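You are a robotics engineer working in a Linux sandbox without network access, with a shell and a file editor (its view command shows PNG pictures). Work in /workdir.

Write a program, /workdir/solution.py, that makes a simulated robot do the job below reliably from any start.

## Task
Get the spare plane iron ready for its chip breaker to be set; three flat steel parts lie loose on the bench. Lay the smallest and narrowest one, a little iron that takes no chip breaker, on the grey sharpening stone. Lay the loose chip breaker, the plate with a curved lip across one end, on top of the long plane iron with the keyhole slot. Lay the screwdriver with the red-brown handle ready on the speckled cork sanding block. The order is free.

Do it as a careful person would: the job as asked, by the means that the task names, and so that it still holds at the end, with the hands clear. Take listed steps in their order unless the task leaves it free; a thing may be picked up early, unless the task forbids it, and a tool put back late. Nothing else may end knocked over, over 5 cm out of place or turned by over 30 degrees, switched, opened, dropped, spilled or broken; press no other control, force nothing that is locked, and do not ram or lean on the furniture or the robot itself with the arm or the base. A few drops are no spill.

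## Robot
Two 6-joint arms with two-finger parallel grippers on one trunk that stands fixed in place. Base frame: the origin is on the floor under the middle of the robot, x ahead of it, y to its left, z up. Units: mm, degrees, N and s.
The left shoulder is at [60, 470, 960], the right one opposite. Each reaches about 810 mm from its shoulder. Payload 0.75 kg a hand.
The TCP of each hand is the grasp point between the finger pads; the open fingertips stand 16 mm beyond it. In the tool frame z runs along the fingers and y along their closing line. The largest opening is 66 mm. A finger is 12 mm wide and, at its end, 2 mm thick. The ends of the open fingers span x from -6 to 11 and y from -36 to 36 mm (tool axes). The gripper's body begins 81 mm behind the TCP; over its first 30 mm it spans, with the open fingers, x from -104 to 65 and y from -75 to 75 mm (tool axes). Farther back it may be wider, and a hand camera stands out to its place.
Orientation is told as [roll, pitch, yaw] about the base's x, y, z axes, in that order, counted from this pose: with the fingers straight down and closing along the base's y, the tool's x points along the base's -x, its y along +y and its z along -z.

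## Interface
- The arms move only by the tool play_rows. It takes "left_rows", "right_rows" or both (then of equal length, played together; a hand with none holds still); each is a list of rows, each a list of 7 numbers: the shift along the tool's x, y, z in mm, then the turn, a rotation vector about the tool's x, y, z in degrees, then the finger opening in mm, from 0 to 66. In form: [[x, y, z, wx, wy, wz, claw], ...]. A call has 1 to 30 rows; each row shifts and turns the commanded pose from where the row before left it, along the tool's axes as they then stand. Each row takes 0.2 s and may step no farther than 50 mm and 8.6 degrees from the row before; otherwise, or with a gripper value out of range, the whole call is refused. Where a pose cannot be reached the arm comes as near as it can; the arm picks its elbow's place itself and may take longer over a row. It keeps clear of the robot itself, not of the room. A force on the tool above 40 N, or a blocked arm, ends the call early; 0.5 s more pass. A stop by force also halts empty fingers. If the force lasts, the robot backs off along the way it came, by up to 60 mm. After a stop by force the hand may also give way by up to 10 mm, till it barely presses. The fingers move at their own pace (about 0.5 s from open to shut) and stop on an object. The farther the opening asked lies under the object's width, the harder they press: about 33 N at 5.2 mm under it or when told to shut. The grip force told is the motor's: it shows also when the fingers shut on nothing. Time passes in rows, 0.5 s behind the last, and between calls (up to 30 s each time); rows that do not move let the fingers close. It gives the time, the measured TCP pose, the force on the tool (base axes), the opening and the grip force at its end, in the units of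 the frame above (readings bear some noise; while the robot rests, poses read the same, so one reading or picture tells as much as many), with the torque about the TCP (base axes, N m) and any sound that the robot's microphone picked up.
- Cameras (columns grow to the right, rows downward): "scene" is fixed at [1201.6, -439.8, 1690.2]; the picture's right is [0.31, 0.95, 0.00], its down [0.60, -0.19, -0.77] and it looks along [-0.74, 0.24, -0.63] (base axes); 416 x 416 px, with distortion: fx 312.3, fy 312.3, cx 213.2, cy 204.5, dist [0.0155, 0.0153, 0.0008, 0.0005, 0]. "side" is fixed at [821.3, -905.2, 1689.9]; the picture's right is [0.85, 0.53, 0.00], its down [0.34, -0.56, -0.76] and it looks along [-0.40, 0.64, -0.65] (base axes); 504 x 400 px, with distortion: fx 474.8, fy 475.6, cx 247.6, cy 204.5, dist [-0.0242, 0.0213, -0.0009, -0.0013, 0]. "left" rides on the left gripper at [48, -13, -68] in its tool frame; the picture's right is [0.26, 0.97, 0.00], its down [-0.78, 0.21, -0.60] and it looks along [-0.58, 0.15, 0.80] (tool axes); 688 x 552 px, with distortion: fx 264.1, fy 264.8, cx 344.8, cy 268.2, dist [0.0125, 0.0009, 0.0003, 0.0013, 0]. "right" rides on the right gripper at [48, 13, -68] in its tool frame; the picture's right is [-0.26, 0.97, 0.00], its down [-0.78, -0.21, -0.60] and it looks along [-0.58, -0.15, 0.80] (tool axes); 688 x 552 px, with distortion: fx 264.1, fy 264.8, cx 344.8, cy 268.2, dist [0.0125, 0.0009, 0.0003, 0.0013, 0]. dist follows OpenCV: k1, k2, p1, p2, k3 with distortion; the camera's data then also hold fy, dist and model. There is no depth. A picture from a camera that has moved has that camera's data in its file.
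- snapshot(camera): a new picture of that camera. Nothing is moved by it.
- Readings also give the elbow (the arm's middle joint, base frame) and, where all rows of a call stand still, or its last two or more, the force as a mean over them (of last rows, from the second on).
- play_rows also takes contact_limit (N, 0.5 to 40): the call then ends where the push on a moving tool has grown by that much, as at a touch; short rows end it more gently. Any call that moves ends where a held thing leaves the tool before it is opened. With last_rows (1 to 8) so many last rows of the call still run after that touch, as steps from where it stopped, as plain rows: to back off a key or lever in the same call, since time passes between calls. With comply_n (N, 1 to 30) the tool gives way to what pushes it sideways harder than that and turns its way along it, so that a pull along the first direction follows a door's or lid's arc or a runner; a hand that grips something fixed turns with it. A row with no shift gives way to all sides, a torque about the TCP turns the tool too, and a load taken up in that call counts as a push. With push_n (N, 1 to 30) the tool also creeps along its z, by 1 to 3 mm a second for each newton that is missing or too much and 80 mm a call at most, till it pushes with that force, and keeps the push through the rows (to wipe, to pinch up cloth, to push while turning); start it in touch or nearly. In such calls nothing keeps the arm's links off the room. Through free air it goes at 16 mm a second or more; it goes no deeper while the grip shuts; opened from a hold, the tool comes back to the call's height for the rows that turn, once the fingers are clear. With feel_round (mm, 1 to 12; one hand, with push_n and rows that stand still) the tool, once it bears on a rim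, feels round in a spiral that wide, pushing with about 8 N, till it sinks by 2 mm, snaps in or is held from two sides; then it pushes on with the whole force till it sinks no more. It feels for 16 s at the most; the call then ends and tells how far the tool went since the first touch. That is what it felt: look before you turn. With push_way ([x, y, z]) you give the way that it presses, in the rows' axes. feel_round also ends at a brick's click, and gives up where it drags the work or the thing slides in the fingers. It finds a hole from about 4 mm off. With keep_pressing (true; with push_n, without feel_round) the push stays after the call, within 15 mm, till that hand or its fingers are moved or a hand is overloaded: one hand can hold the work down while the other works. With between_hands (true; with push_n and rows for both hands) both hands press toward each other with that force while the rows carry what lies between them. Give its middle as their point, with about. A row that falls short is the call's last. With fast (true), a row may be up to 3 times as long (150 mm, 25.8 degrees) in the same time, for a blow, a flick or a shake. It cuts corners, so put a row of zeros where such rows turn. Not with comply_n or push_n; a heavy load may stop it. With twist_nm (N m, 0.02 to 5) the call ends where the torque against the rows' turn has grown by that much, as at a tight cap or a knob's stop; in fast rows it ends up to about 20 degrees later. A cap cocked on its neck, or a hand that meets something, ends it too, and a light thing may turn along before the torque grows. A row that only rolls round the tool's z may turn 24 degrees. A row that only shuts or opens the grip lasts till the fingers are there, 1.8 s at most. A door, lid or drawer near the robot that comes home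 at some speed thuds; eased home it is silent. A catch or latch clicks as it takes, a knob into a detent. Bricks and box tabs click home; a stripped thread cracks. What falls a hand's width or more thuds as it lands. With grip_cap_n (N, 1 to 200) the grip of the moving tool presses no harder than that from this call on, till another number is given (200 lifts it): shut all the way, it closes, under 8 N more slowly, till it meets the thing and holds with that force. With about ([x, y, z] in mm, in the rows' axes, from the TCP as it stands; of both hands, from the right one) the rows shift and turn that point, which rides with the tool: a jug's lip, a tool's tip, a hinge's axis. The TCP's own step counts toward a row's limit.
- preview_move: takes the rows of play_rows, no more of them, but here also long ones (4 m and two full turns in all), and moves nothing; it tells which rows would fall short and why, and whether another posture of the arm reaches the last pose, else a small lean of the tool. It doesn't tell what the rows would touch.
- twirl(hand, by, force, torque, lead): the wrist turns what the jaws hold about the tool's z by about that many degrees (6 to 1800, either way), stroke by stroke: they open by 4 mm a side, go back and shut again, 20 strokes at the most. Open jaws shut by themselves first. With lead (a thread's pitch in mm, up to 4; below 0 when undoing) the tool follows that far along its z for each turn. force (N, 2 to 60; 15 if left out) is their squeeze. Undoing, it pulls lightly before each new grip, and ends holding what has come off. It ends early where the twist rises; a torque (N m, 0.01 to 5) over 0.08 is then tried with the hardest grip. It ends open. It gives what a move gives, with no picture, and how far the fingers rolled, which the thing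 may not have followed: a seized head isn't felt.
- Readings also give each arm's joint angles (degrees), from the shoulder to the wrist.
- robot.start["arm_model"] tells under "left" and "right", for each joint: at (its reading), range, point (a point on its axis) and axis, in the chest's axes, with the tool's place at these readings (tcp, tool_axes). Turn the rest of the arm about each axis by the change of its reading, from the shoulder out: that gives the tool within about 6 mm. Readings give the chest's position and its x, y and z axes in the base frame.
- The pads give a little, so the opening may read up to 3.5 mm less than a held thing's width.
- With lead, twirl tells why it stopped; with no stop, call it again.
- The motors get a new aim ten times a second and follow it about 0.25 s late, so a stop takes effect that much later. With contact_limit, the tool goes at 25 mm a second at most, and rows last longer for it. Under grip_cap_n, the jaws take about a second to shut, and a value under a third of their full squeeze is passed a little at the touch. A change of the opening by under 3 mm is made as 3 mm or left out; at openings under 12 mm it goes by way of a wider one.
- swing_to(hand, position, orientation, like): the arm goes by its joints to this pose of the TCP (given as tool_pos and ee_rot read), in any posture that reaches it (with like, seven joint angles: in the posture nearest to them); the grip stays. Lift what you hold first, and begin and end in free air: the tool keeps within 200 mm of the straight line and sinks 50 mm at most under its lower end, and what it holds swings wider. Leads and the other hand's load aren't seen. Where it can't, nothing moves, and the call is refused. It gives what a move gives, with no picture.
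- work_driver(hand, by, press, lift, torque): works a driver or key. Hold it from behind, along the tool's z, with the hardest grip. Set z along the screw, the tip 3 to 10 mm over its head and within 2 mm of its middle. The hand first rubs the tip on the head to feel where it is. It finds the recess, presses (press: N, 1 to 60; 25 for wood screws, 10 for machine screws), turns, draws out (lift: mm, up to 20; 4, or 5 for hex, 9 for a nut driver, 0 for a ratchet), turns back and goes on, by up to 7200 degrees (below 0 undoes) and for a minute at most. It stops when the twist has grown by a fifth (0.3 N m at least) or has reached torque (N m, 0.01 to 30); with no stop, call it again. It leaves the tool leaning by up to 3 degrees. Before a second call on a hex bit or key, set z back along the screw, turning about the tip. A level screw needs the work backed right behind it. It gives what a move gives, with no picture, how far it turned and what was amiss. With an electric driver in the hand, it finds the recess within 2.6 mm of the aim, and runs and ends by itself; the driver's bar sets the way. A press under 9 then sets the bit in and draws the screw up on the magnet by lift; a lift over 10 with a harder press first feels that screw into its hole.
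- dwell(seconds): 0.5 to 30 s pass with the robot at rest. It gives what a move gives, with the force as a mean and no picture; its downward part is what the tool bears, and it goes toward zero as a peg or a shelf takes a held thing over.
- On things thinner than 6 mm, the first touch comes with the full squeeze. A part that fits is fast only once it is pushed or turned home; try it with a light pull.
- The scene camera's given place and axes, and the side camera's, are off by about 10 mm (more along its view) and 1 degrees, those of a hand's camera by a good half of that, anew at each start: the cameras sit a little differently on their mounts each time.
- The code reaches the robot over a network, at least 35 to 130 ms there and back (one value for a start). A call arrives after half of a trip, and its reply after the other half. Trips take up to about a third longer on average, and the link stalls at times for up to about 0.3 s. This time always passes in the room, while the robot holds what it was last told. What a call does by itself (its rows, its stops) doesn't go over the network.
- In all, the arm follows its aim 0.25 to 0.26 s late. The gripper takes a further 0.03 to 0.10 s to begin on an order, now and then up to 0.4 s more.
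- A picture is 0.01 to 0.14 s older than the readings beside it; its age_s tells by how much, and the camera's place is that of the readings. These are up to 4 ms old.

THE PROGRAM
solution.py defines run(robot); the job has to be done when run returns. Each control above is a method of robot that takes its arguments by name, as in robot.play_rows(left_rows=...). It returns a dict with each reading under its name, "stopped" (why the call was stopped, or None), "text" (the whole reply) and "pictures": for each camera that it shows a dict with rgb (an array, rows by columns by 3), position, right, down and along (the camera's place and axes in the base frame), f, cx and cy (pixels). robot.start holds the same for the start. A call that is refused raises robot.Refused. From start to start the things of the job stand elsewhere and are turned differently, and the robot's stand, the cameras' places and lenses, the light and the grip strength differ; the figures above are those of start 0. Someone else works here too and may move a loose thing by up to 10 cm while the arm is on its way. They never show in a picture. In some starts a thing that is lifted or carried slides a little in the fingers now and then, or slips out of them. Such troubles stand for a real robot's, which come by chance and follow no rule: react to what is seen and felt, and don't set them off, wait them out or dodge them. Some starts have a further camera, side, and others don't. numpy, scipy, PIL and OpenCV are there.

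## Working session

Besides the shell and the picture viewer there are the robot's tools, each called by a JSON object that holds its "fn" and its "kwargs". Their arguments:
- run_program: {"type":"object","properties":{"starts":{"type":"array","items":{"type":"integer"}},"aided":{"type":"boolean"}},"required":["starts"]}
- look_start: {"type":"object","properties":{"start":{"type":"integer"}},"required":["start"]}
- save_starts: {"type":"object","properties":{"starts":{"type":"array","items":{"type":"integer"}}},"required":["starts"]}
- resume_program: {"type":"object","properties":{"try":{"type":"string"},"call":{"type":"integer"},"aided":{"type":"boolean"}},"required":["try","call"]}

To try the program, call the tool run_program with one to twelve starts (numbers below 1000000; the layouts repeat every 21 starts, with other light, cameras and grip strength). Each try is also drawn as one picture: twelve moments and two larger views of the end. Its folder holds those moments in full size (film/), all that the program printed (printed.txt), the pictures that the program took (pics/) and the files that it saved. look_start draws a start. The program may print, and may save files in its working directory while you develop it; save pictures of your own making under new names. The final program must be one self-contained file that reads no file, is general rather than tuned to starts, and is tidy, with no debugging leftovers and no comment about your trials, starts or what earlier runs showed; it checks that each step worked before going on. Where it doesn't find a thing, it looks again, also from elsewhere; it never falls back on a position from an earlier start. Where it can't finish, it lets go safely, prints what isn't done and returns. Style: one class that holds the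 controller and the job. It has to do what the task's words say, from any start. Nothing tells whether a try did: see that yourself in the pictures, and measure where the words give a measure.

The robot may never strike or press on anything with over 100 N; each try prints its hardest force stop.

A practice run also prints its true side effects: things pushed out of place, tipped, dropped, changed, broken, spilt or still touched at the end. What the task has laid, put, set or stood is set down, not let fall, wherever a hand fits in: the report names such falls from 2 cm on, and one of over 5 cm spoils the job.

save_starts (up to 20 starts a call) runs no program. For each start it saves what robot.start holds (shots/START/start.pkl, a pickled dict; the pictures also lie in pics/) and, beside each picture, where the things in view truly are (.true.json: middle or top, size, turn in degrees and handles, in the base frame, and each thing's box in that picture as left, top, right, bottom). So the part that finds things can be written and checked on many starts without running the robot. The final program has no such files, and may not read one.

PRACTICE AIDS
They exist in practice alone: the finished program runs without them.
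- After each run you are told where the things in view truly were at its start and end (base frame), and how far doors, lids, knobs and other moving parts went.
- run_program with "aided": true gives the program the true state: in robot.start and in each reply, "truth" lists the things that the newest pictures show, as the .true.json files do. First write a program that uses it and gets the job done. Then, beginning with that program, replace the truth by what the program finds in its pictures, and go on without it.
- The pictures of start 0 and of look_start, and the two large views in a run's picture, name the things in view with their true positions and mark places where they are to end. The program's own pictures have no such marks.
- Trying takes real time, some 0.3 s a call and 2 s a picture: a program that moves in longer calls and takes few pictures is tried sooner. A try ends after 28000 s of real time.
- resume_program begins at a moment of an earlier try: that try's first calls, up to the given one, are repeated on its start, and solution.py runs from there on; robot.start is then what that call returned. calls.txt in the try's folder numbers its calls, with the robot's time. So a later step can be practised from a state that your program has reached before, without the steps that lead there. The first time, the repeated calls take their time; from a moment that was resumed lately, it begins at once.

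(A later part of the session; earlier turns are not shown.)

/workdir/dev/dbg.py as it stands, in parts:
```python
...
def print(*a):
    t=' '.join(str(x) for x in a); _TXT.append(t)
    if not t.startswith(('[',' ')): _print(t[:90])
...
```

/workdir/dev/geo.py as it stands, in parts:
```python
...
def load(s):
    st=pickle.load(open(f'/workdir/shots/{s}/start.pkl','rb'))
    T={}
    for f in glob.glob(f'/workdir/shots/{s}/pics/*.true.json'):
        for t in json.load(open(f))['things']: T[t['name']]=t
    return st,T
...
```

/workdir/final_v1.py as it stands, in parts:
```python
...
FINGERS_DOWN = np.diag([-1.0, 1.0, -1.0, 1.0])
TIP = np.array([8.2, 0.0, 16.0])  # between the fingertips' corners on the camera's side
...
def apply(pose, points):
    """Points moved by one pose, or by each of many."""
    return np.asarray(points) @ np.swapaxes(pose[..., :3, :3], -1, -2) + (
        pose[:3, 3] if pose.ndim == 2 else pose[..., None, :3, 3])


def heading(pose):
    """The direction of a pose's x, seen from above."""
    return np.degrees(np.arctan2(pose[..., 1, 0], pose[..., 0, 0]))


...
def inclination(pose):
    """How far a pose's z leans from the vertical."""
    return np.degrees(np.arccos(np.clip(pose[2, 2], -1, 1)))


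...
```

{"fn": "run_program", "kwargs": {"starts": [223,1236,12,9,3,10,20,16], "aided": true}}

```text
start 223: the program ran to its end; ended at 184 s after 139 calls; force stops 0; side effects: none; picture: runs/031_start223/film.png
truly, at the start (base frame, mm): block plane iron middle [440.0, -59.0, 881.0], turned 66.0 degrees; diamond sharpening stone middle [540.0, -270.0, 893.0], turned 90.0 degrees; spare chip breaker middle [440.0, 73.0, 888.0], turned 0.0 degrees; spare iron middle [504.0, -132.0, 881.0], turned -63.0 degrees; chip breaker screwdriver middle [560.0, 218.0, 890.0], turned 50.0 degrees; sanding block middle [535.0, 63.0, 895.0], turned 108.0 degrees; spare chip breaker screw middle [440.0, 92.0, 883.0], turned to 179.9 degrees (shut 0.0, open 180.0); beeswax block middle [560.0, 350.0, 891.0], turned 70.0 degrees
truly, at the end (base frame, mm): block plane iron middle [538.0, -266.0, 907.0], turned -90.0 degrees; diamond sharpening stone middle [540.0, -270.0, 893.0], turned 90.0 degrees; spare chip breaker middle [440.0, 73.0, 888.0], turned 0.0 degrees; spare iron middle [503.0, -133.0, 881.0], turned -65.0 degrees; chip breaker screwdriver middle [560.0, 218.0, 890.0], turned 50.0 degrees; sanding block middle [535.0, 63.0, 895.0], turned 108.0 degrees; smoothing plane lateral lever middle [515.0, -515.0, 985.0], turned to 0.0 degrees (shut -24.0, open 24.0); smoothing plane cam lever middle [512.0, -538.0, 988.0], turned to -0.0 degrees (shut 0.0, open 95.0); smoothing plane iron middle [508.0, -559.0, 950.0], turned -8.0 degrees; smoothing plane depth wheel middle [510.0, -546.0, 914.0], turned to 60.0 degrees (shut -120.0, open 240.0); smoothing plane middle [507.0, -566.0, 942.0], turned -8.0 degrees; smoothing plane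 lever cap middle [505.0, -585.0, 939.0], turned -8.0 degrees; smoothing plane chip breaker middle [505.0, -583.0, 932.0], turned -8.0 degrees; jack plane cam lever middle [613.0, -515.0, 988.0], turned to -0.0 degrees (shut 0.0, open 95.0); beeswax block middle [560.0, 350.0, 891.0], turned 70.0 degrees; jack plane iron middle [609.0, -535.0, 950.0], turned -9.0 degrees
truly, parts that move: spare chip breaker screw turns from 0 (shut) to 180 (open) degrees: 179.9 at the start, 179.9 to 179.9 on the way, 179.9 at the end; smoothing plane lateral lever turns from -24 (shut) to 24 (open) degrees: 0 at the start, 0 to 0 on the way, 0 at the end; smoothing plane cam lever turns from 0 (shut) to 95 (open) degrees: -0 at the start, -0 to -0 on the way, -0 at the end; jack plane lateral lever turns from -24 (shut) to 24 (open) degrees: 0 at the start, 0 to 0 on the way, 0 at the end; jack plane cam lever turns from 0 (shut) to 95 (open) degrees: -0 at the start, -0 to -0 on the way, -0 at the end; smoothing plane depth wheel turns from -120 (shut) to 240 (open) degrees: 60 at the start, 60 to 60 on the way, 60 at the end; short jack plane depth wheel turns from -120 (shut) to 240 (open) degrees: 60 at the start, 60 to 60 on the way, 60 at the end; short jack plane cam lever turns from 0 (shut) to 95 (open) degrees: -0 at the start, -0 to -0 on the way, -0 at the end
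transfer failed: DROP
transfer failed: DROP
transfer failed: DROP
transfer failed: DROP
done

start 1236: the program ran to its end; ended at 292 s after 222 calls; force stops 0; side effects: none; picture: runs/031_start1236/film.png
truly, at the start (base frame, mm): block plane iron middle [434.0, -76.0, 881.0], turned -18.0 degrees; diamond sharpening stone middle [540.0, -270.0, 893.0], turned 90.0 degrees; spare chip breaker middle [440.0, 73.0, 888.0], turned 0.0 degrees; spare iron middle [504.0, -132.0, 881.0], turned -63.0 degrees; chip breaker screwdriver middle [356.0, 274.0, 890.0], turned -76.0 degrees; sanding block middle [555.0, 73.0, 895.0], turned -137.0 degrees; spare chip breaker screw middle [440.0, 92.0, 883.0], turned to 179.9 degrees (shut 0.0, open 180.0); beeswax block middle [560.0, 350.0, 891.0], turned 70.0 degrees
truly, at the end (base frame, mm): block plane iron middle [540.0, -264.0, 907.0], turned 90.0 degrees; diamond sharpening stone middle [540.0, -270.0, 893.0], turned 90.0 degrees; spare chip breaker middle [440.0, 73.0, 888.0], turned 0.0 degrees; spare iron middle [511.0, -148.0, 881.0], turned -59.0 degrees; chip breaker screwdriver middle [356.0, 274.0, 890.0], turned -76.0 degrees; sanding block middle [555.0, 73.0, 895.0], turned -137.0 degrees; smoothing plane lateral lever middle [515.0, -515.0, 985.0], turned to 0.0 degrees (shut -24.0, open 24.0); smoothing plane cam lever middle [512.0, -538.0, 988.0], turned to -0.0 degrees (shut 0.0, open 95.0); smoothing plane iron middle [508.0, -559.0, 950.0], turned -8.0 degrees; smoothing plane depth wheel middle [510.0, -546.0, 914.0], turned to 60.0 degrees (shut -120.0, open 240.0); smoothing plane middle [507.0, -566.0, 942.0], turned -8.0 degrees; smoothing plane lever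 cap middle [505.0, -585.0, 939.0], turned -8.0 degrees; smoothing plane chip breaker middle [505.0, -583.0, 932.0], turned -8.0 degrees; beeswax block middle [560.0, 350.0, 891.0], turned 70.0 degrees; jack plane cam lever middle [613.0, -515.0, 988.0], turned to -0.0 degrees (shut 0.0, open 95.0); jack plane iron middle [609.0, -535.0, 950.0], turned -9.0 degrees
truly, parts that move: spare chip breaker screw turns from 0 (shut) to 180 (open) degrees: 179.9 at the start, 179.9 to 179.9 on the way, 179.9 at the end; smoothing plane depth wheel turns from -120 (shut) to 240 (open) degrees: 60 at the start, 60 to 60 on the way, 60 at the end; jack plane lateral lever turns from -24 (shut) to 24 (open) degrees: 0 at the start, 0 to 0 on the way, 0 at the end; jack plane cam lever turns from 0 (shut) to 95 (open) degrees: -0 at the start, -0 to -0 on the way, -0 at the end; smoothing plane lateral lever turns from -24 (shut) to 24 (open) degrees: 0 at the start, 0 to 0 on the way, 0 at the end; jack plane depth wheel turns from -120 (shut) to 240 (open) degrees: 60 at the start, 60 to 60 on the way, 60 at the end; short jack plane depth wheel turns from -120 (shut) to 240 (open) degrees: 60 at the start, 60 to 60 on the way, 60 at the end; short jack plane cam lever turns from 0 (shut) to 95 (open) degrees: -0 at the start, -0 to -0 on the way, -0 at the end
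transfer failed: stopped in row 6 (right hand): the held thing left the tool
transfer failed: stopped in row 17 (right hand): the held thing left the tool
transfer failed: DROP
transfer failed: stopped in row 12 (right hand): the held thing left the tool
transfer failed: DROP
transfer failed: stopped in row 6 (right hand): the held thing left the tool
transfer failed: DROP
transfer failed: stopped in row 6 (right hand): the held thing left the tool
transfer failed: it has moved
transfer failed: DROP
done

start 12: the program ran to its end; ended at 505 s after 322 calls; force stops 3, the hardest at 45 N; side effects: none; picture: runs/031_start12/film.png
truly, at the start (base frame, mm): block plane iron middle [604.0, -53.0, 881.0], turned -63.0 degrees; diamond sharpening stone middle [629.0, -251.0, 893.0], turned 89.0 degrees; spare chip breaker middle [490.0, 73.0, 888.0], turned 0.0 degrees; spare iron middle [554.0, -132.0, 881.0], turned -63.0 degrees; chip breaker screwdriver middle [465.0, 333.0, 890.0], turned 124.0 degrees; sanding block middle [679.0, 155.0, 895.0], turned 7.0 degrees; spare chip breaker screw middle [490.0, 92.0, 883.0], turned to 179.9 degrees (shut 0.0, open 180.0); beeswax block middle [610.0, 350.0, 891.0], turned 70.0 degrees
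truly, at the end (base frame, mm): block plane iron middle [617.0, -251.0, 907.0], turned -90.0 degrees; diamond sharpening stone middle [630.0, -257.0, 893.0], turned 90.0 degrees; spare chip breaker middle [490.0, 73.0, 888.0], turned 0.0 degrees; spare iron middle [608.0, -124.0, 881.0], turned -59.0 degrees; chip breaker screwdriver middle [465.0, 333.0, 890.0], turned 124.0 degrees; sanding block middle [679.0, 155.0, 895.0], turned 7.0 degrees; smoothing plane cam lever middle [562.0, -538.0, 988.0], turned to -0.0 degrees (shut 0.0, open 95.0); smoothing plane iron middle [558.0, -559.0, 950.0], turned -8.0 degrees; smoothing plane depth wheel middle [560.0, -546.0, 914.0], turned to 60.0 degrees (shut -120.0, open 240.0); smoothing plane middle [557.0, -566.0, 942.0], turned -8.0 degrees; smoothing plane lever cap middle [555.0, -585.0, 939.0], turned -8.0 degrees; smoothing plane chip breaker middle [555.0, -583.0, 932.0], turned -8.0 degrees; beeswax block middle [610.0, 350.0, 891.0], turned 70.0 degrees; jack plane cam lever middle [663.0, -515.0, 988.0], turned to -0.0 degrees (shut 0.0, open 95.0); jack plane iron middle [659.0, -535.0, 950.0], turned -9.0 degrees; jack plane lever cap middle [655.0, -561.0, 939.0], turned -9.0 degrees
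truly, parts that move: spare chip breaker screw turns from 0 (shut) to 180 (open) degrees: 179.9 at the start, 179.9 to 179.9 on the way, 179.9 at the end; smoothing plane lateral lever turns from -24 (shut) to 24 (open) degrees: 0 at the start, 0 to 0 on the way, 0 at the end; smoothing plane cam lever turns from 0 (shut) to 95 (open) degrees: -0 at the start, -0 to -0 on the way, -0 at the end; smoothing plane depth wheel turns from -120 (shut) to 240 (open) degrees: 60 at the start, 60 to 60 on the way, 60 at the end; short jack plane depth wheel turns from -120 (shut) to 240 (open) degrees: 60 at the start, 60 to 60 on the way, 60 at the end; short jack plane cam lever turns from 0 (shut) to 95 (open) degrees: -0 at the start, -0 to -0 on the way, -0 at the end; short jack plane lateral lever turns from -24 (shut) to 24 (open) degrees: 0 at the start, 0 to 0 on the way, 0 at the end; jack plane depth wheel turns from -120 (shut) to 240 (open) degrees: 60 at the start, 60 to 60 on the way, 60 at the end
transfer failed: DROP
transfer failed: DROP
transfer failed: DROP
transfer failed: it isn't in the fingers
f failed: stopped in row 3 (right hand): the held thing left the tool
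transfer failed: it isn't where it was
transfer failed: stopped in row 3 (right hand): the force on the tool passed its limit at 
transfer failed: the fingers don't get down beside it
transfer failed: the fingers don't get down beside it
transfer failed: the fingers don't get down beside it
transfer failed: DROP
done

start 9: the program ran to its end; ended at 273 s after 207 calls; force stops 7, the hardest at 40 N; side effects: none; picture: runs/031_start9/film.png
truly, at the start (base frame, mm): block plane iron middle [511.0, 39.0, 881.0], turned -117.0 degrees; diamond sharpening stone middle [609.0, -159.0, 893.0], turned -87.0 degrees; spare chip breaker middle [490.0, 173.0, 888.0], turned 0.0 degrees; spare iron middle [554.0, -32.0, 881.0], turned -63.0 degrees; chip breaker screwdriver middle [487.0, 450.0, 890.0], turned 165.0 degrees; sanding block middle [650.0, 238.0, 895.0], turned 17.0 degrees; spare chip breaker screw middle [490.0, 192.0, 883.0], turned to 179.9 degrees (shut 0.0, open 180.0); beeswax block middle [610.0, 450.0, 891.0], turned 70.0 degrees
truly, at the end (base frame, mm): block plane iron middle [605.0, -156.0, 907.0], turned 94.0 degrees; diamond sharpening stone middle [609.0, -159.0, 893.0], turned -87.0 degrees; spare chip breaker middle [490.0, 173.0, 888.0], turned 0.0 degrees; spare iron middle [553.0, -29.0, 881.0], turned -65.0 degrees; chip breaker screwdriver middle [487.0, 450.0, 890.0], turned 165.0 degrees; sanding block middle [650.0, 238.0, 895.0], turned 17.0 degrees; smoothing plane cam lever middle [562.0, -438.0, 988.0], turned to -0.0 degrees (shut 0.0, open 95.0); smoothing plane iron middle [558.0, -459.0, 950.0], turned -8.0 degrees; smoothing plane lever cap middle [555.0, -485.0, 939.0], turned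 -8.0 degrees; smoothing plane chip breaker middle [555.0, -483.0, 932.0], turned -8.0 degrees; smoothing plane middle [557.0, -466.0, 942.0], turned -8.0 degrees; smoothing plane depth wheel middle [560.0, -446.0, 914.0], turned to 60.0 degrees (shut -120.0, open 240.0); jack plane cam lever middle [663.0, -415.0, 988.0], turned to -0.0 degrees (shut 0.0, open 95.0); jack plane lateral lever middle [666.0, -392.0, 986.0], turned to 0.0 degrees (shut -24.0, open 24.0); beeswax block middle [610.0, 450.0, 891.0], turned 70.0 degrees; jack plane iron middle [659.0, -435.0, 950.0], turned -9.0 degrees
truly, parts that move: spare chip breaker screw turns from 0 (shut) to 180 (open) degrees: 179.9 at the start, 179.9 to 179.9 on the way, 179.9 at the end; smoothing plane cam lever turns from 0 (shut) to 95 (open) degrees: -0 at the start, -0 to -0 on the way, -0 at the end; smoothing plane lateral lever turns from -24 (shut) to 24 (open) degrees: 0 at the start, 0 to 0 on the way, 0 at the end; smoothing plane depth wheel turns from -120 (shut) to 240 (open) degrees: 60 at the start, 60 to 60 on the way, 60 at the end; jack plane cam lever turns from 0 (shut) to 95 (open) degrees: -0 at the start, -0 to -0 on the way, -0 at the end; jack plane lateral lever turns from -24 (shut) to 24 (open) degrees: 0 at the start, 0 to 0 on the way, 0 at the end; jack plane depth wheel turns from -120 (shut) to 240 (open) degrees: 60 at the start, 60 to 60 on the way, 60 at the end
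transfer failed: DROP
transfer failed: DROP
transfer failed: DROP
transfer failed: stopped in row 2 (right hand): the force on the tool passed its limit at 
transfer failed: DROP
done

start 3: the program ran to its end; ended at 231 s after 172 calls; force stops 0; side effects: none; picture: runs/031_start3/film.png
truly, at the start (base frame, mm): block plane iron middle [473.0, -13.0, 881.0], turned 161.0 degrees; diamond sharpening stone middle [598.0, -221.0, 893.0], turned -89.0 degrees; spare chip breaker middle [440.0, 123.0, 888.0], turned 0.0 degrees; spare iron middle [504.0, -82.0, 881.0], turned -63.0 degrees; chip breaker screwdriver middle [421.0, 274.0, 890.0], turned -56.0 degrees; sanding block middle [601.0, 100.0, 895.0], turned -144.0 degrees; smoothing plane lever cap middle [505.0, -535.0, 939.0], turned -8.0 degrees; smoothing plane chip breaker middle [505.0, -533.0, 932.0], turned -8.0 degrees; poplar batten middle [549.0, -636.0, 884.0], turned -7.0 degrees; smoothing plane iron middle [508.0, -509.0, 950.0], turned -8.0 degrees; smoothing plane cam lever middle [512.0, -488.0, 988.0], turned to -0.0 degrees (shut 0.0, open 95.0); smoothing plane middle [507.0, -516.0, 942.0], turned -8.0 degrees; smoothing plane depth wheel middle [510.0, -496.0, 914.0], turned to 60.0 degrees (shut -120.0, open 240.0); smoothing plane lateral lever middle [515.0, -465.0, 985.0], turned to 0.0 degrees (shut -24.0, open 24.0); jack plane lever cap middle [605.0, -511.0, 939.0], turned -9.0 degrees; jack plane chip breaker middle [606.0, -508.0, 933.0], turned -9.0 degrees
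truly, at the end (base frame, mm): block plane iron middle [566.0, -210.0, 907.0], turned 90.0 degrees; diamond sharpening stone middle [598.0, -221.0, 893.0], turned -89.0 degrees; spare chip breaker middle [440.0, 123.0, 888.0], turned 0.0 degrees; spare iron middle [504.0, -82.0, 881.0], turned -63.0 degrees; chip breaker screwdriver middle [421.0, 274.0, 890.0], turned -56.0 degrees; sanding block middle [601.0, 100.0, 895.0], turned -144.0 degrees; smoothing plane lateral lever middle [515.0, -465.0, 985.0], turned to 0.0 degrees (shut -24.0, open 24.0); smoothing plane cam lever middle [512.0, -488.0, 988.0], turned to -0.0 degrees (shut 0.0, open 95.0); smoothing plane iron middle [508.0, -509.0, 950.0], turned -8.0 degrees; smoothing plane lever cap middle [505.0, -535.0, 939.0], turned -8.0 degrees; smoothing plane middle [507.0, -516.0, 942.0], turned -8.0 degrees; smoothing plane depth wheel middle [510.0, -496.0, 914.0], turned to 60.0 degrees (shut -120.0, open 240.0); smoothing plane chip breaker middle [505.0, -533.0, 932.0], turned -8.0 degrees; jack plane cam lever middle [613.0, -465.0, 988.0], turned to -0.0 degrees (shut 0.0, open 95.0); jack plane lateral lever middle [616.0, -442.0, 986.0], turned to 0.0 degrees (shut -24.0, open 24.0); jack plane iron middle [609.0, -485.0, 950.0], turned -9.0 degrees
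truly, parts that move: smoothing plane cam lever turns from 0 (shut) to 95 (open) degrees: -0 at the start, -0 to -0 on the way, -0 at the end; smoothing plane depth wheel turns from -120 (shut) to 240 (open) degrees: 60 at the start, 60 to 60 on the way, 60 at the end; smoothing plane lateral lever turns from -24 (shut) to 24 (open) degrees: 0 at the start, 0 to 0 on the way, 0 at the end; jack plane cam lever turns from 0 (shut) to 95 (open) degrees: -0 at the start, -0 to -0 on the way, -0 at the end; jack plane lateral lever turns from -24 (shut) to 24 (open) degrees: 0 at the start, 0 to 0 on the way, 0 at the end; spare chip breaker screw turns from 0 (shut) to 180 (open) degrees: 179.9 at the start, 179.9 to 179.9 on the way, 179.9 at the end; jack plane depth wheel turns from -120 (shut) to 240 (open) degrees: 60 at the start, 60 to 60 on the way, 60 at the end; short jack plane depth wheel turns from -120 (shut) to 240 (open) degrees: 60 at the start, 60 to 60 on the way, 60 at the end
transfer failed: DROP
transfer failed: stopped in row 5 (right hand): the held thing left the tool
transfer failed: DROP
transfer failed: DROP
transfer failed: DROP
done

start 10: the program ran to its end; ended at 245 s after 172 calls; force stops 0; side effects: none; picture: runs/031_start10/film.png
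truly, at the start (base frame, mm): block plane iron middle [499.0, -67.0, 881.0], turned -89.0 degrees; diamond sharpening stone middle [509.0, -256.0, 893.0], turned 85.0 degrees; spare chip breaker middle [440.0, 73.0, 888.0], turned 0.0 degrees; spare iron middle [504.0, -132.0, 881.0], turned -63.0 degrees; chip breaker screwdriver middle [361.0, 248.0, 890.0], turned 12.0 degrees; sanding block middle [554.0, 27.0, 895.0], turned -21.0 degrees; spare chip breaker screw middle [440.0, 92.0, 883.0], turned to 179.9 degrees (shut 0.0, open 180.0); smoothing plane lateral lever middle [515.0, -515.0, 985.0], turned to 0.0 degrees (shut -24.0, open 24.0); smoothing plane cam lever middle [512.0, -538.0, 988.0], turned to -0.0 degrees (shut 0.0, open 95.0); jack plane lateral lever middle [616.0, -492.0, 986.0], turned to 0.0 degrees (shut -24.0, open 24.0); smoothing plane depth wheel middle [510.0, -546.0, 914.0], turned to 60.0 degrees (shut -120.0, open 240.0); smoothing plane iron middle [508.0, -559.0, 950.0], turned -8.0 degrees; smoothing plane middle [507.0, -566.0, 942.0], turned -8.0 degrees; jack plane cam lever middle [613.0, -515.0, 988.0], turned to -0.0 degrees (shut 0.0, open 95.0); smoothing plane lever cap middle [505.0, -585.0, 939.0], turned -8.0 degrees; beeswax block middle [560.0, 350.0, 891.0], turned 70.0 degrees
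truly, at the end (base frame, mm): block plane iron middle [561.0, -261.0, 907.0], turned 86.0 degrees; diamond sharpening stone middle [560.0, -267.0, 893.0], turned 85.0 degrees; spare chip breaker middle [440.0, 73.0, 888.0], turned 0.0 degrees; spare iron middle [511.0, -144.0, 881.0], turned -59.0 degrees; chip breaker screwdriver middle [361.0, 248.0, 890.0], turned 12.0 degrees; sanding block middle [554.0, 27.0, 895.0], turned -21.0 degrees; smoothing plane lateral lever middle [515.0, -515.0, 985.0], turned to 0.0 degrees (shut -24.0, open 24.0); smoothing plane cam lever middle [512.0, -538.0, 988.0], turned to -0.0 degrees (shut 0.0, open 95.0); smoothing plane iron middle [508.0, -559.0, 950.0], turned -8.0 degrees; smoothing plane depth wheel middle [510.0, -546.0, 914.0], turned to 60.0 degrees (shut -120.0, open 240.0); smoothing plane middle [507.0, -566.0, 942.0], turned -8.0 degrees; smoothing plane lever cap middle [505.0, -585.0, 939.0], turned -8.0 degrees; jack plane lateral lever middle [616.0, -492.0, 986.0], turned to 0.0 degrees (shut -24.0, open 24.0); smoothing plane chip breaker middle [505.0, -583.0, 932.0], turned -8.0 degrees; jack plane cam lever middle [613.0, -515.0, 988.0], turned to -0.0 degrees (shut 0.0, open 95.0); beeswax block middle [560.0, 350.0, 891.0], turned 70.0 degrees
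truly, parts that move: spare chip breaker screw turns from 0 (shut) to 180 (open) degrees: 179.9 at the start, 179.9 to 179.9 on the way, 179.9 at the end; smoothing plane lateral lever turns from -24 (shut) to 24 (open) degrees: 0 at the start, 0 to 0 on the way, 0 at the end; smoothing plane cam lever turns from 0 (shut) to 95 (open) degrees: -0 at the start, -0 to -0 on the way, -0 at the end; jack plane lateral lever turns from -24 (shut) to 24 (open) degrees: 0 at the start, 0 to 0 on the way, 0 at the end; smoothing plane depth wheel turns from -120 (shut) to 240 (open) degrees: 60 at the start, 60 to 60 on the way, 60 at the end; jack plane cam lever turns from 0 (shut) to 95 (open) degrees: -0 at the start, -0 to -0 on the way, -0 at the end; short jack plane cam lever turns from 0 (shut) to 95 (open) degrees: -0 at the start, -0 to -0 on the way, -0 at the end; short jack plane depth wheel turns from -120 (shut) to 240 (open) degrees: 60 at the start, 60 to 60 on the way, 60 at the end
transfer failed: DROP
transfer failed: DROP
transfer failed: stopped in row 6 (right hand): the held thing left the tool
transfer failed: DROP
transfer failed: stopped in row 5 (right hand): the held thing left the tool
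transfer failed: stopped in row 8 (right hand): the held thing left the tool
transfer failed: DROP
done

start 20: the program ran to its end; ended at 288 s after 194 calls; force stops 0; side effects: none; picture: runs/031_start20/film.png
truly, at the start (base frame, mm): block plane iron middle [451.0, 73.0, 881.0], turned 92.0 degrees; diamond sharpening stone middle [492.0, -170.0, 893.0], turned 86.0 degrees; spare chip breaker middle [440.0, 173.0, 888.0], turned 0.0 degrees; spare iron middle [504.0, -32.0, 881.0], turned -63.0 degrees; chip breaker screwdriver middle [565.0, 338.0, 890.0], turned -62.0 degrees; sanding block middle [610.0, 207.0, 895.0], turned 139.0 degrees; spare chip breaker screw middle [440.0, 192.0, 883.0], turned to 179.9 degrees (shut 0.0, open 180.0); beeswax block middle [560.0, 450.0, 891.0], turned 70.0 degrees; smoothing plane lateral lever middle [515.0, -415.0, 985.0], turned to 0.0 degrees (shut -24.0, open 24.0); smoothing plane cam lever middle [512.0, -438.0, 988.0], turned to -0.0 degrees (shut 0.0, open 95.0)
truly, at the end (base frame, mm): block plane iron middle [494.0, -163.0, 907.0], turned 85.0 degrees; diamond sharpening stone middle [492.0, -170.0, 893.0], turned 86.0 degrees; spare chip breaker middle [506.0, 232.0, 888.0], turned -14.0 degrees; spare iron middle [505.0, -35.0, 881.0], turned -61.0 degrees; chip breaker screwdriver middle [565.0, 338.0, 890.0], turned -62.0 degrees; sanding block middle [610.0, 207.0, 895.0], turned 139.0 degrees; smoothing plane cam lever middle [513.0, -438.0, 988.0], turned to -0.0 degrees (shut 0.0, open 95.0); smoothing plane lateral lever middle [516.0, -415.0, 985.0], turned to -0.0 degrees (shut -24.0, open 24.0); smoothing plane iron middle [508.0, -459.0, 950.0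], turned -8.0 degrees; smoothing plane lever cap middle [505.0, -484.0, 939.0], turned -9.0 degrees; smoothing plane chip breaker middle [505.0, -483.0, 933.0], turned -8.0 degrees; smoothing plane middle [508.0, -466.0, 942.0], turned -9.0 degrees; smoothing plane depth wheel middle [511.0, -446.0, 914.0], turned to 60.0 degrees (shut -120.0, open 240.0); jack plane cam lever middle [613.0, -415.0, 988.0], turned to -0.0 degrees (shut 0.0, open 95.0); jack plane lateral lever middle [616.0, -392.0, 986.0], turned to 0.0 degrees (shut -24.0, open 24.0); beeswax block middle [560.0, 450.0, 891.0], turned 70.0 degrees
truly, parts that move: spare chip breaker screw turns from 0 (shut) to 180 (open) degrees: 179.9 at the start, 179.9 to 180 on the way, 180 at the end; smoothing plane lateral lever turns from -24 (shut) to 24 (open) degrees: 0 at the start, 0 to 0 on the way, -0 at the end; smoothing plane cam lever turns from 0 (shut) to 95 (open) degrees: -0 at the start, -0 to -0 on the way, -0 at the end; smoothing plane depth wheel turns from -120 (shut) to 240 (open) degrees: 60 at the start, 60 to 60 on the way, 60 at the end; jack plane cam lever turns from 0 (shut) to 95 (open) degrees: -0 at the start, -0 to -0 on the way, -0 at the end; jack plane lateral lever turns from -24 (shut) to 24 (open) degrees: 0 at the start, 0 to 0 on the way, 0 at the end; short jack plane depth wheel turns from -120 (shut) to 240 (open) degrees: 60 at the start, 60 to 60 on the way, 60 at the end; short jack plane cam lever turns from 0 (shut) to 95 (open) degrees: -0 at the start, -0 to -0 on the way, -0 at the end
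transfer failed: DROP
transfer failed: the sharpening stone isn't where it was
transfer failed: DROP
transfer failed: DROP
transfer failed: DROP
done

start 16: the program ran to its end; ended at 98 s after 69 calls; force stops 0; side effects: none; picture: runs/031_start16/film.png
truly, at the start (base frame, mm): block plane iron middle [510.0, 30.0, 881.0], turned -59.0 degrees; diamond sharpening stone middle [559.0, -168.0, 893.0], turned 98.0 degrees; spare chip breaker middle [440.0, 173.0, 888.0], turned 0.0 degrees; spare iron middle [504.0, -32.0, 881.0], turned -63.0 degrees; chip breaker screwdriver middle [483.0, 310.0, 890.0], turned 92.0 degrees; sanding block middle [549.0, 165.0, 895.0], turned -14.0 degrees; spare chip breaker screw middle [440.0, 192.0, 883.0], turned to 179.9 degrees (shut 0.0, open 180.0); smoothing plane lateral lever middle [515.0, -415.0, 985.0], turned to 0.0 degrees (shut -24.0, open 24.0); smoothing plane cam lever middle [512.0, -438.0, 988.0], turned to -0.0 degrees (shut 0.0, open 95.0); beeswax block middle [560.0, 450.0, 891.0], turned 70.0 degrees
truly, at the end (base frame, mm): block plane iron middle [551.0, -169.0, 907.0], turned -82.0 degrees; diamond sharpening stone middle [559.0, -168.0, 893.0], turned 98.0 degrees; spare chip breaker middle [440.0, 173.0, 888.0], turned 0.0 degrees; spare iron middle [504.0, -32.0, 881.0], turned -63.0 degrees; chip breaker screwdriver middle [483.0, 310.0, 890.0], turned 92.0 degrees; sanding block middle [549.0, 165.0, 895.0], turned -14.0 degrees; smoothing plane cam lever middle [512.0, -438.0, 988.0], turned to -0.0 degrees (shut 0.0, open 95.0); smoothing plane lateral lever middle [515.0, -415.0, 985.0], turned to 0.0 degrees (shut -24.0, open 24.0); smoothing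 plane iron middle [508.0, -459.0, 950.0], turned -8.0 degrees; smoothing plane lever cap middle [505.0, -485.0, 939.0], turned -8.0 degrees; smoothing plane chip breaker middle [505.0, -483.0, 932.0], turned -8.0 degrees; smoothing plane middle [507.0, -466.0, 942.0], turned -8.0 degrees; smoothing plane depth wheel middle [510.0, -446.0, 914.0], turned to 60.0 degrees (shut -120.0, open 240.0); jack plane cam lever middle [613.0, -415.0, 988.0], turned to -0.0 degrees (shut 0.0, open 95.0); jack plane lateral lever middle [616.0, -392.0, 986.0], turned to 0.0 degrees (shut -24.0, open 24.0); jack plane iron middle [609.0, -435.0, 950.0], turned -9.0 degrees
truly, parts that move: spare chip breaker screw turns from 0 (shut) to 180 (open) degrees: 179.9 at the start, 179.9 to 179.9 on the way, 179.9 at the end; smoothing plane lateral lever turns from -24 (shut) to 24 (open) degrees: 0 at the start, 0 to 0 on the way, 0 at the end; smoothing plane cam lever turns from 0 (shut) to 95 (open) degrees: -0 at the start, -0 to -0 on the way, -0 at the end; smoothing plane depth wheel turns from -120 (shut) to 240 (open) degrees: 60 at the start, 60 to 60 on the way, 60 at the end; jack plane cam lever turns from 0 (shut) to 95 (open) degrees: -0 at the start, -0 to -0 on the way, -0 at the end; jack plane lateral lever turns from -24 (shut) to 24 (open) degrees: 0 at the start, 0 to 0 on the way, 0 at the end; short jack plane depth wheel turns from -120 (shut) to 240 (open) degrees: 60 at the start, 60 to 60 on the way, 60 at the end; short jack plane cam lever turns from 0 (shut) to 95 (open) degrees: -0 at the start, -0 to -0 on the way, -0 at the end
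transfer failed: DROP
done
```

```bash
cd /workdir; grep -n "==\|DROP\|failed\|see \|sharpenin\|held" runs/031_start20/dbg.txt | sed 's/  */ /g; s/ tw .*//; s/ d \[.*//' | cut -c1-170 | sed -n 14,75p
```

```text
33:[ 22 40.9] == survey 
35:[ 22 40.9] == inspect little iron
36:[ 24 44.9] see l tip [431.2 68.5 954.2] dir 2 F [-0.1 -0.8 6.9] w 66.0
41:[ 24 44.9] == grasp little iron
44:[ 27 48.7] see l tip [444.7 69.3 918.4] dir 2 F [ 1.9 -2. 7. ] w 52.0
48:[ 29 51.7] see l tip [445.1 69.4 887.9] dir 2 F [ 2.1 -3.3 5.2] w 52.0
50:[ 31 53.5] see l tip [445.5 68.8 880.3] dir 2 F [ 0.4 -3.6 13.8] w 52.6
54:[ 33 55.1] held q0.98 [ 0.3 -0.1 -0. 0.1 -0.1 -0. ] tip in part [0.1 0.1 1.2] l tip [447.3 67.9 880.5] dir 2 F [ 2.4 -5.8 11.5] w 34.2
55:[ 33 55.1] == set_down 
59:[ 37 63.6] == inspect little iron
60:[ 39 64.8] see l tip [439.2 53.5 948.2] dir 30 F [ 20. -26.1 4.1] w 66.0
63:[ 39 64.8] == survey 
64:[ 39 64.8] == survey 
66:[ 40 69.2] == inspect little iron
67:[ 42 73.2] see r tip [424.3 40.7 944.1] dir 30 F [-2.3 -3.7 2.4] w 66.0
71:[ 42 73.2] == grasp little iron
74:[ 45 76.7] see r tip [462.2 52.8 916.6] dir 30 F [-1.6 -1.5 3.6] w 55.0
78:[ 51 82.9] see r tip [463.5 55.2 890.3] dir 29 F [13.7 23.4 -1.7] w 55.0
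80:[ 53 84.8] see r tip [465.1 56.9 880.9] dir 30 F [ 7.8 15.2 16. ] w 55.3
83:[ 55 86.5] held q0.94 [ 0.7 -0.1 0.1 -0.2 -0.6 0.2] tip in part [7.5 0. 1.3] r tip [466.5 57.5 881.1] dir 30 F [-2.5 -4.2 6.2] w 34.1
84:[ 55 86.5] == aim 
85:[ 57 89.5] held q0.94 [0. 0. 0.1 0.2 0.2 0.1] tip in part [ 7.4 -0. 1.2] r tip [547.5 -71.1 949.5] dir -5 F [-21.8 -23.6 -6.2] w 34.1
86:[ 57 89.5] see r tip [547.8 -71.2 949.3] dir -5 F [-21.8 -23.6 -6.2] w 34.1
87: sharpenin q0.90 at [ 493. -167.8 881.2 175.9]
88:[ 57 89.5] == set_down 
89:[ 58 93.1] DROP little iron d -2 rel [-19.8 -37. 50.9] 45 r tip [ 509.8 -137.2 933.3] dir 41 F [17.2 13.2 -1.5] w 34.0
90:transfer failed: DROP
91:[ 60 96.3] == recover 
92:[ 61 97.3] == survey 
93:[ 63 99.0] see r tip [ 456.2 -176.2 1066.3] dir 37 F [ -2. -1.8 -10.1] w 66.0
94: sharpenin q0.94 at [ 491.9 -168.5 880.7 175.8]
98:[ 63 99.0] == inspect little iron
99:[ 65 105.2] see r tip [501.4 -97.9 966.9] dir 44 F [-20.3 -21.9 -8.7] w 66.0
100: sharpenin q0.92 at [ 494. -167.9 880.1 175.8]
104:[ 65 105.2] == grasp little iron
107:[ 68 108.4] see r tip [516.2 -85.1 934.4] dir 44 F [-17.3 -17.7 -3.3] w 52.0
108: sharpenin q0.87 at [ 492.5 -166.2 880.8 175.9]
113:[ 74 114.4] see r tip [516.7 -94.3 901.6] dir 44 F [3.9 5.4 6.7] w 52.0
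116:[ 76 116.5] see r tip [516.6 -98.4 887.1] dir 44 F [20.1 19.5 -0.3] w 52.0
120:[ 78 118.6] held q0.95 [-0. 0.1 0.2 -0.2 -0.1 -0. ] tip in part [-0.9 0. -7.3] r tip [516.8 -98.3 887.4] dir 44 F [20.4 19.6 -0.3] w 34.2
121:[ 78 118.6] == aim 
122:[ 80 123.3] held q0.92 [ 0.2 -0. -0.1 -0.2 0.1 -0. ] tip in part [-1.1 0.1 -7.1] r tip [ 553.3 -245.9 943.8] dir -4 F [-16.8 -11.5 -5. ] w 34.2
123:[ 80 123.3] see r tip [ 553.3 -245.9 943.8] dir -4 F [-16.8 -11.5 -5. ] w 34.2
124: (sharpenin q0.75)
125:[ 82 130.4] held q0.91 [ 0.1 0. 0. 0.1 -0.1 0.2] tip in part [-1.2 0.1 -7.1] r tip [532.9 -66.2 942.2] dir -4 F [-22. -24.9 -8. ] w 34.2
126:[ 82 130.4] see r tip [533.1 -66.1 942.2] dir -4 F [-22. -24.9 -8. ] w 34.2
127: (sharpenin q0.48)
129:[ 84 133.5] held q0.93 [ 0. 0. -0. 0.2 -0.1 -0.1] tip in part [-1.3 0. -7.1] r tip [474. -65.2 921.5] dir -4 F [17.5 23.1 1.1] w 34.2
130:[ 84 133.5] see r tip [474. -65.2 921.5] dir -4 F [17.5 23.1 1.1] w 34.2
131:transfer failed: the sharpening stone isn't where it was
132:[ 84 133.5] == recover 
133:[ 84 133.5] == set_down 
137:[ 89 143.8] == survey 
138:[ 91 146.0] see r tip [ 430.3 -208. 1068.4] dir 35 F [14.8 11.1 5.3] w 66.0
139: sharpenin q0.96 at [ 492.8 -168.7 880.5 175.8]
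144:[ 91 146.0] == inspect little iron
145:[ 93 148.8] see r tip [511.5 -89.1 964.1] dir 44 F [-21.2 -22. -9.7] w 66.0
146: sharpenin q0.90 at [ 495. -166.2 879.7 175.8]
150:[ 93 148.8] == grasp little iron
153:[ 96 152.0] see r tip [538.1 -73.5 929.2] dir 45 F [-17.7 -18.2 -2.3] w 53.0
158:[101 157.0] see r tip [536. -82.9 898.4] dir 45 F [21.5 21.9 1.1] w 53.0
161:[103 159.2] see r tip [535. -86.2 886.3] dir 45 F [20.6 20.9 0.4] w 53.0
```

View /workdir/runs/031_start20/film.png

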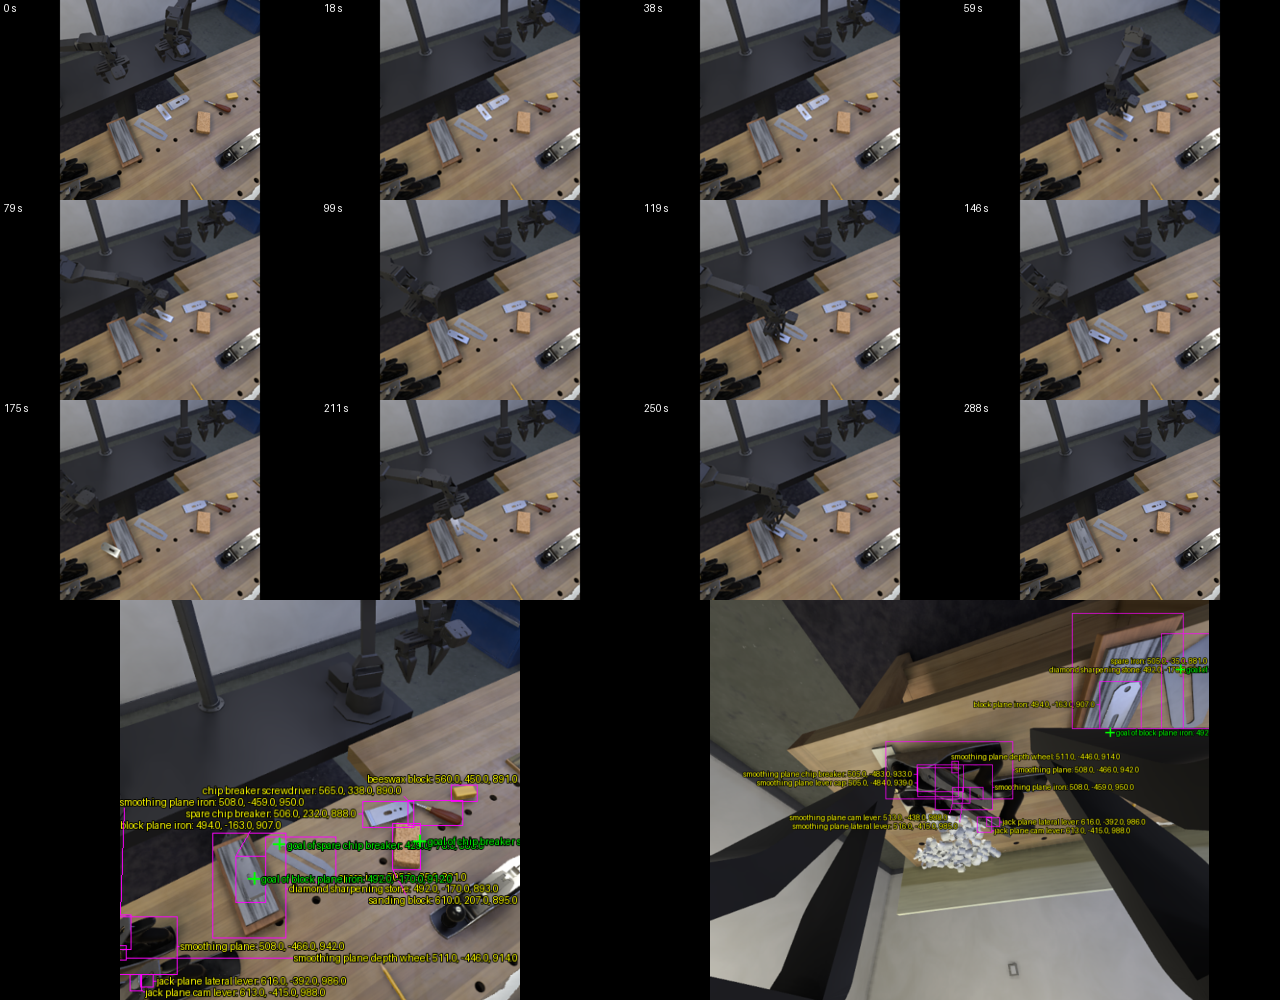

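```bash
cd /workdir; cat > tmp/pl.py <<'E'
import sys,pickle,numpy as np
sys.dont_write_bytecode=True; sys.path.insert(0,'.')
from final_v1 import *
np.set_printoptions(precision=0,suppress=True,linewidth=200)
L=pickle.load(open(sys.argv[1]+'/log.pkl','rb'))
for r in L['views']:
    T={t['name']:t for t in r['truth'] or []}
    t=r['view']['tool']
    print(r['n'],r['tag'][:10],r['hand'][0],apply(t,TIP),'dir %.0f tilt %.0f'%(heading(t@FINGERS_DOWN),inclination(t@FINGERS_DOWN)),[(n[16:22],T[n]['centre']) for n in ('smoothing plane','smoothing plane lateral lever') if n in T], T.get('block plane iron',{}).get('centre'))
for r in L['views']:
    for t in r['truth'] or []:
        if t['name']=='smoothing plane': print(t); sys.exit()
E
python3 tmp/pl.py runs/031_start20 | cut -c1-190; grep -n "DROP" runs/031_start20/dbg.txt | cut -c1-150
```

```text
4 survey  l [ 379.  200. 1147.] dir -18 tilt 5 [('', [507.0, -466.0, 942.0]), ('latera', [515.0, -415.0, 985.0])] [451.0, 73.0, 881.0]
7 survey  r [ 377. -200. 1146.] dir 18 tilt 5 [('', [507.0, -466.0, 942.0]), ('latera', [515.0, -415.0, 985.0])] [451.0, 73.0, 881.0]
10 survey  l [ 281.  290. 1143.] dir -5 tilt 0 [('', [507.0, -466.0, 942.0]), ('latera', [515.0, -415.0, 985.0])] [451.0, 73.0, 881.0]
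13 survey  r [ 280. -290. 1142.] dir 5 tilt 0 [('', [507.0, -466.0, 942.0]), ('latera', [515.0, -415.0, 985.0])] [451.0, 73.0, 881.0]
16 survey  l [ 450.  220. 1133.] dir 0 tilt 25 [('', [507.0, -466.0, 942.0]), ('latera', [515.0, -415.0, 985.0])] [451.0, 73.0, 881.0]
19 survey  r [ 449. -220. 1132.] dir -0 tilt 25 [('', [507.0, -466.0, 942.0]), ('latera', [515.0, -415.0, 985.0])] [451.0, 73.0, 881.0]
22 survey  l [ 371.   93. 1113.] dir -35 tilt 10 [('', [507.0, -466.0, 942.0]), ('latera', [515.0, -415.0, 985.0])] [451.0, 73.0, 881.0]
24 inspect li l [432.  68. 954.] dir 2 tilt 15 [('', [507.0, -466.0, 942.0]), ('latera', [515.0, -415.0, 985.0])] [451.0, 73.0, 881.0]
27 grasp litt l [445.  69. 918.] dir 2 tilt 20 [('', [507.0, -466.0, 942.0]), ('latera', [515.0, -415.0, 985.0])] [451.0, 73.0, 881.0]
29 grasp litt l [445.  69. 888.] dir 2 tilt 20 [('', [507.0, -466.0, 942.0]), ('latera', [515.0, -415.0, 985.0])] [451.0, 73.0, 881.0]
31 grasp litt l [446.  69. 880.] dir 2 tilt 20 [('', [507.0, -466.0, 942.0]), ('latera', [515.0, -415.0, 985.0])] [451.0, 73.0, 881.0]
33 grasp litt l [447.  68. 881.] dir 2 tilt 21 [('', [507.0, -466.0, 942.0]), ('latera', [515.0, -415.0, 985.0])] [452.0, 70.0, 882.0]
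39 inspect li l [439.  54. 948.] dir 30 tilt 20 [('', [507.0, -466.0, 942.0]), ('latera', [515.0, -415.0, 985.0])] [469.0, 61.0, 881.0]
42 inspect li r [429.  37. 943.] dir 29 tilt 30 [] [469.0, 61.0, 881.0]
45 grasp litt r [462.  52. 916.] dir 30 tilt 35 [] [469.0, 61.0, 881.0]
51 grasp litt r [463.  55. 890.] dir 29 tilt 35 [] [469.0, 61.0, 881.0]
53 grasp litt r [465.  57. 881.] dir 30 tilt 36 [] [469.0, 61.0, 881.0]
55 grasp litt r [467.  58. 881.] dir 30 tilt 36 [] [470.0, 61.0, 881.0]
57 aim  r [548. -71. 949.] dir -5 tilt 36 [] [553.0, -73.0, 949.0]
63 survey  r [ 456. -176. 1066.] dir 37 tilt 22 [('', [507.0, -466.0, 942.0])] [514.0, -103.0, 897.0]
65 inspect li r [501. -98. 967.] dir 44 tilt 21 [('', [507.0, -466.0, 942.0])] [514.0, -99.0, 897.0]
68 grasp litt r [516. -85. 935.] dir 44 tilt 21 [] [514.0, -99.0, 897.0]
74 grasp litt r [517. -94. 902.] dir 44 tilt 21 [] [514.0, -99.0, 897.0]
76 grasp litt r [517. -98. 887.] dir 44 tilt 22 [] [514.0, -99.0, 897.0]
78 grasp litt r [517. -98. 887.] dir 44 tilt 22 [] [513.0, -98.0, 897.0]
80 aim  r [ 553. -246.  944.] dir -4 tilt 30 [('', [507.0, -466.0, 942.0])] [549.0, -247.0, 953.0]
82 aim  r [533. -66. 942.] dir -4 tilt 30 [] [529.0, -68.0, 951.0]
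84 aim  r [474. -65. 922.] dir -4 tilt 30 [('', [507.0, -466.0, 942.0])] [469.0, -66.0, 931.0]
91 survey  r [ 430. -208. 1068.] dir 35 tilt 22 [('', [507.0, -466.0, 942.0])] [517.0, -98.0, 896.0]
93 inspect li r [511. -89. 964.] dir 44 tilt 21 [] [517.0, -98.0, 896.0]
96 grasp litt r [538. -73. 929.] dir 45 tilt 24 [] [517.0, -98.0, 896.0]
101 grasp litt r [536. -83. 898.] dir 45 tilt 25 [] [517.0, -98.0, 896.0]
103 grasp litt r [535. -86. 886.] dir 45 tilt 26 [] [517.0, -98.0, 896.0]
105 grasp litt r [535. -87. 886.] dir 45 tilt 26 [] [517.0, -99.0, 897.0]
107 aim  r [ 535. -247.  947.] dir -5 tilt 35 [('', [507.0, -466.0, 942.0])] [511.0, -247.0, 954.0]
113 survey  r [ 439. -250. 1068.] dir 30 tilt 22 [('', [507.0, -466.0, 942.0]), ('latera', [515.0, -415.0, 985.0])] [505.0, -238.0, 896.0]
115 inspect li r [ 481. -263.  962.] dir 26 tilt 23 [('', [507.0, -466.0, 942.0])] [505.0, -238.0, 896.0]
118 grasp litt r [ 493. -259.  929.] dir 22 tilt 34 [('', [507.0, -466.0, 942.0])] [505.0, -238.0, 896.0]
121 grasp litt r [ 492. -249.  899.] dir 21 tilt 37 [('', [507.0, -466.0, 942.0])] [505.0, -238.0, 896.0]
123 grasp litt r [ 493. -245.  890.] dir 21 tilt 37 [('', [507.0, -466.0, 942.0])] [505.0, -238.0, 896.0]
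125 grasp litt r [ 493. -244.  888.] dir 21 tilt 37 [('', [507.0, -466.0, 942.0])] [506.0, -238.0, 896.0]
127 aim  r [434. -86. 928.] dir -7 tilt 20 [('', [508.0, -466.0, 942.0])] [450.0, -89.0, 933.0]
133 survey  r [ 413. -166. 1068.] dir 41 tilt 22 [('', [508.0, -466.0, 942.0])] [454.0, -84.0, 884.0]
135 inspect li r [446. -81. 955.] dir -6 tilt 10 [('', [508.0, -466.0, 942.0])] [454.0, -84.0, 884.0]
138 grasp litt r [458. -79. 921.] dir -6 tilt 10 [('', [508.0, -466.0, 942.0])] [454.0, -84.0, 884.0]
144 grasp litt r [458. -78. 891.] dir -7 tilt 10 [('', [508.0, -466.0, 942.0])] [454.0, -84.0, 884.0]
146 grasp litt r [459. -77. 879.] dir -7 tilt 10 [('', [508.0, -466.0, 942.0])] [454.0, -84.0, 884.0]
148 grasp litt r [459. -77. 879.] dir -7 tilt 11 [('', [508.0, -466.0, 942.0])] [456.0, -78.0, 884.0]
150 aim  r [455. -78. 927.] dir -5 tilt 10 [('', [508.0, -466.0, 942.0])] [452.0, -80.0, 932.0]
156 survey  r [ 422. -172. 1067.] dir 40 tilt 22 [('', [508.0, -466.0, 942.0])] [476.0, -102.0, 897.0]
158 inspect li r [457. -97. 970.] dir 36 tilt 17 [('', [508.0, -466.0, 942.0])] [476.0, -102.0, 897.0]
161 grasp litt r [472. -87. 933.] dir 36 tilt 17 [('', [508.0, -466.0, 942.0])] [476.0, -102.0, 897.0]
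167 grasp litt r [471. -97. 908.] dir 36 tilt 18 [('', [508.0, -466.0, 942.0])] [476.0, -102.0, 897.0]
173 grasp litt r [470. -98. 904.] dir 36 tilt 17 [('', [508.0, -466.0, 942.0])] [476.0, -102.0, 897.0]
179 grasp litt r [470. -98. 906.] dir 37 tilt 18 [('', [508.0, -466.0, 942.0])] [476.0, -102.0, 897.0]
181 grasp litt r [ 471. -105.  891.] dir 37 tilt 18 [('', [508.0, -466.0, 942.0])] [476.0, -102.0, 897.0]
183 grasp litt r [ 473. -106.  893.] dir 36 tilt 18 [('', [508.0, -466.0, 942.0])] [477.0, -102.0, 898.0]
185 aim  r [445. -84. 927.] dir -4 tilt 20 [('', [508.0, -466.0, 942.0])] [451.0, -86.0, 933.0]
191 inspect li r [ 465. -160.  976.] dir -5 tilt 19 [('', [508.0, -466.0, 942.0])] [494.0, -163.0, 907.0]
193 survey  r [ 465. -160.  977.] dir -5 tilt 19 [('', [508.0, -466.0, 942.0])] [494.0, -163.0, 907.0]
{'name': 'smoothing plane', 'centre': [507.0, -466.0, 942.0], 'size': [63.0, 238.0, 116.0], 'yaw': -8.0, 'tilt': 2, 'foot_top_z': [880.0, 1004.0], 'handles': [[519.0, -384.0, 941.0]]}
89:[ 58  93.1] DROP little iron d -2 rel [-19.8 -37.   50.9] 45 r tip [ 509.8 -137.2  933.3] dir 41 F [17.2 13.2 -1.5] w 34.0
90:transfer failed: DROP
170:[108 169.0] DROP little iron d 0 rel [-12.   42.   60.2] 46 r tip [ 520.4 -198.1  934.6] dir 41 F [-14.5  -9.4  -1.4] w 34.2
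171:transfer failed: DROP
206:[128 201.9] DROP little iron d 9 rel [ 28.6 -47.9  47.1] 46 r tip [ 454.3 -127.7  926.2] dir 40 F [16.5 14.9 -1.1] w 34.2
207:transfer failed: DROP
245:[151 231.3] DROP little iron d 1 rel [ 20.3 -38.7  43.9] 44 r tip [ 478.2 -123.2  923.1] dir 40 F [21.9 18.4  1.3] w 34.2
246:transfer failed: DROP
```

```bash
cd /workdir; cat dev/mont.py | head -40; ls runs/031_start20/pics | head -50 | tr '\n' ' '
```

```text
import pickle,sys,cv2,numpy as np
def mont(ims,cols,sz):
    out=[]
    for im in ims:
        h,w=im.shape[:2]; s=min(sz[0]/w,sz[1]/h)
        r=cv2.resize(im,(int(w*s),int(h*s)),interpolation=cv2.INTER_CUBIC if s>1 else cv2.INTER_AREA)
        c=np.zeros((sz[1],sz[0],3),np.uint8); c[:r.shape[0],:r.shape[1]]=r; out.append(c)
    while len(out)%cols: out.append(np.zeros_like(out[0]))
    return np.vstack([np.hstack(out[i:i+cols]) for i in range(0,len(out),cols)])
if __name__=='__main__':
    cam=sys.argv[1]; ss=[int(a) for a in sys.argv[3:]]
    ims=[]
    for s in ss:
        st=pickle.load(open(f'shots/{s}/start.pkl','rb'))
        im=st['pictures'][cam]['rgb'][:,:,::-1].copy()
        cv2.putText(im,str(s),(5,20),0,0.7,(0,255,255),2); ims.append(im)
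    h,w=ims[0].shape[:2]
    cv2.imwrite(sys.argv[2],mont(ims,4 if cam=='scene' else 3,(w,h)))
000_left.json 000_left.png 000_right.json 000_right.png 000_scene.json 000_scene.png 000_side.json 000_side.png 005_left.json 005_left.png 009_right.json 009_right.png 013_left.json 013_left.png 017_right.json 017_right.png 020_left.json 020_left.png 024_right.json 024_right.png 028_left.json 028_left.png 031_left.json 031_left.png 034_left.json 034_left.png 037_left.json 037_left.png 039_left.json 039_left.png 041_left.json 041_left.png 049_left.json 049_left.png 053_right.json 053_right.png 056_right.json 056_right.png 063_right.json 063_right.png 066_right.json 066_right.png 068_right.json 068_right.png 070_right.json 070_right.png 078_right.json 078_right.png 081_right.json 081_right.png 
```

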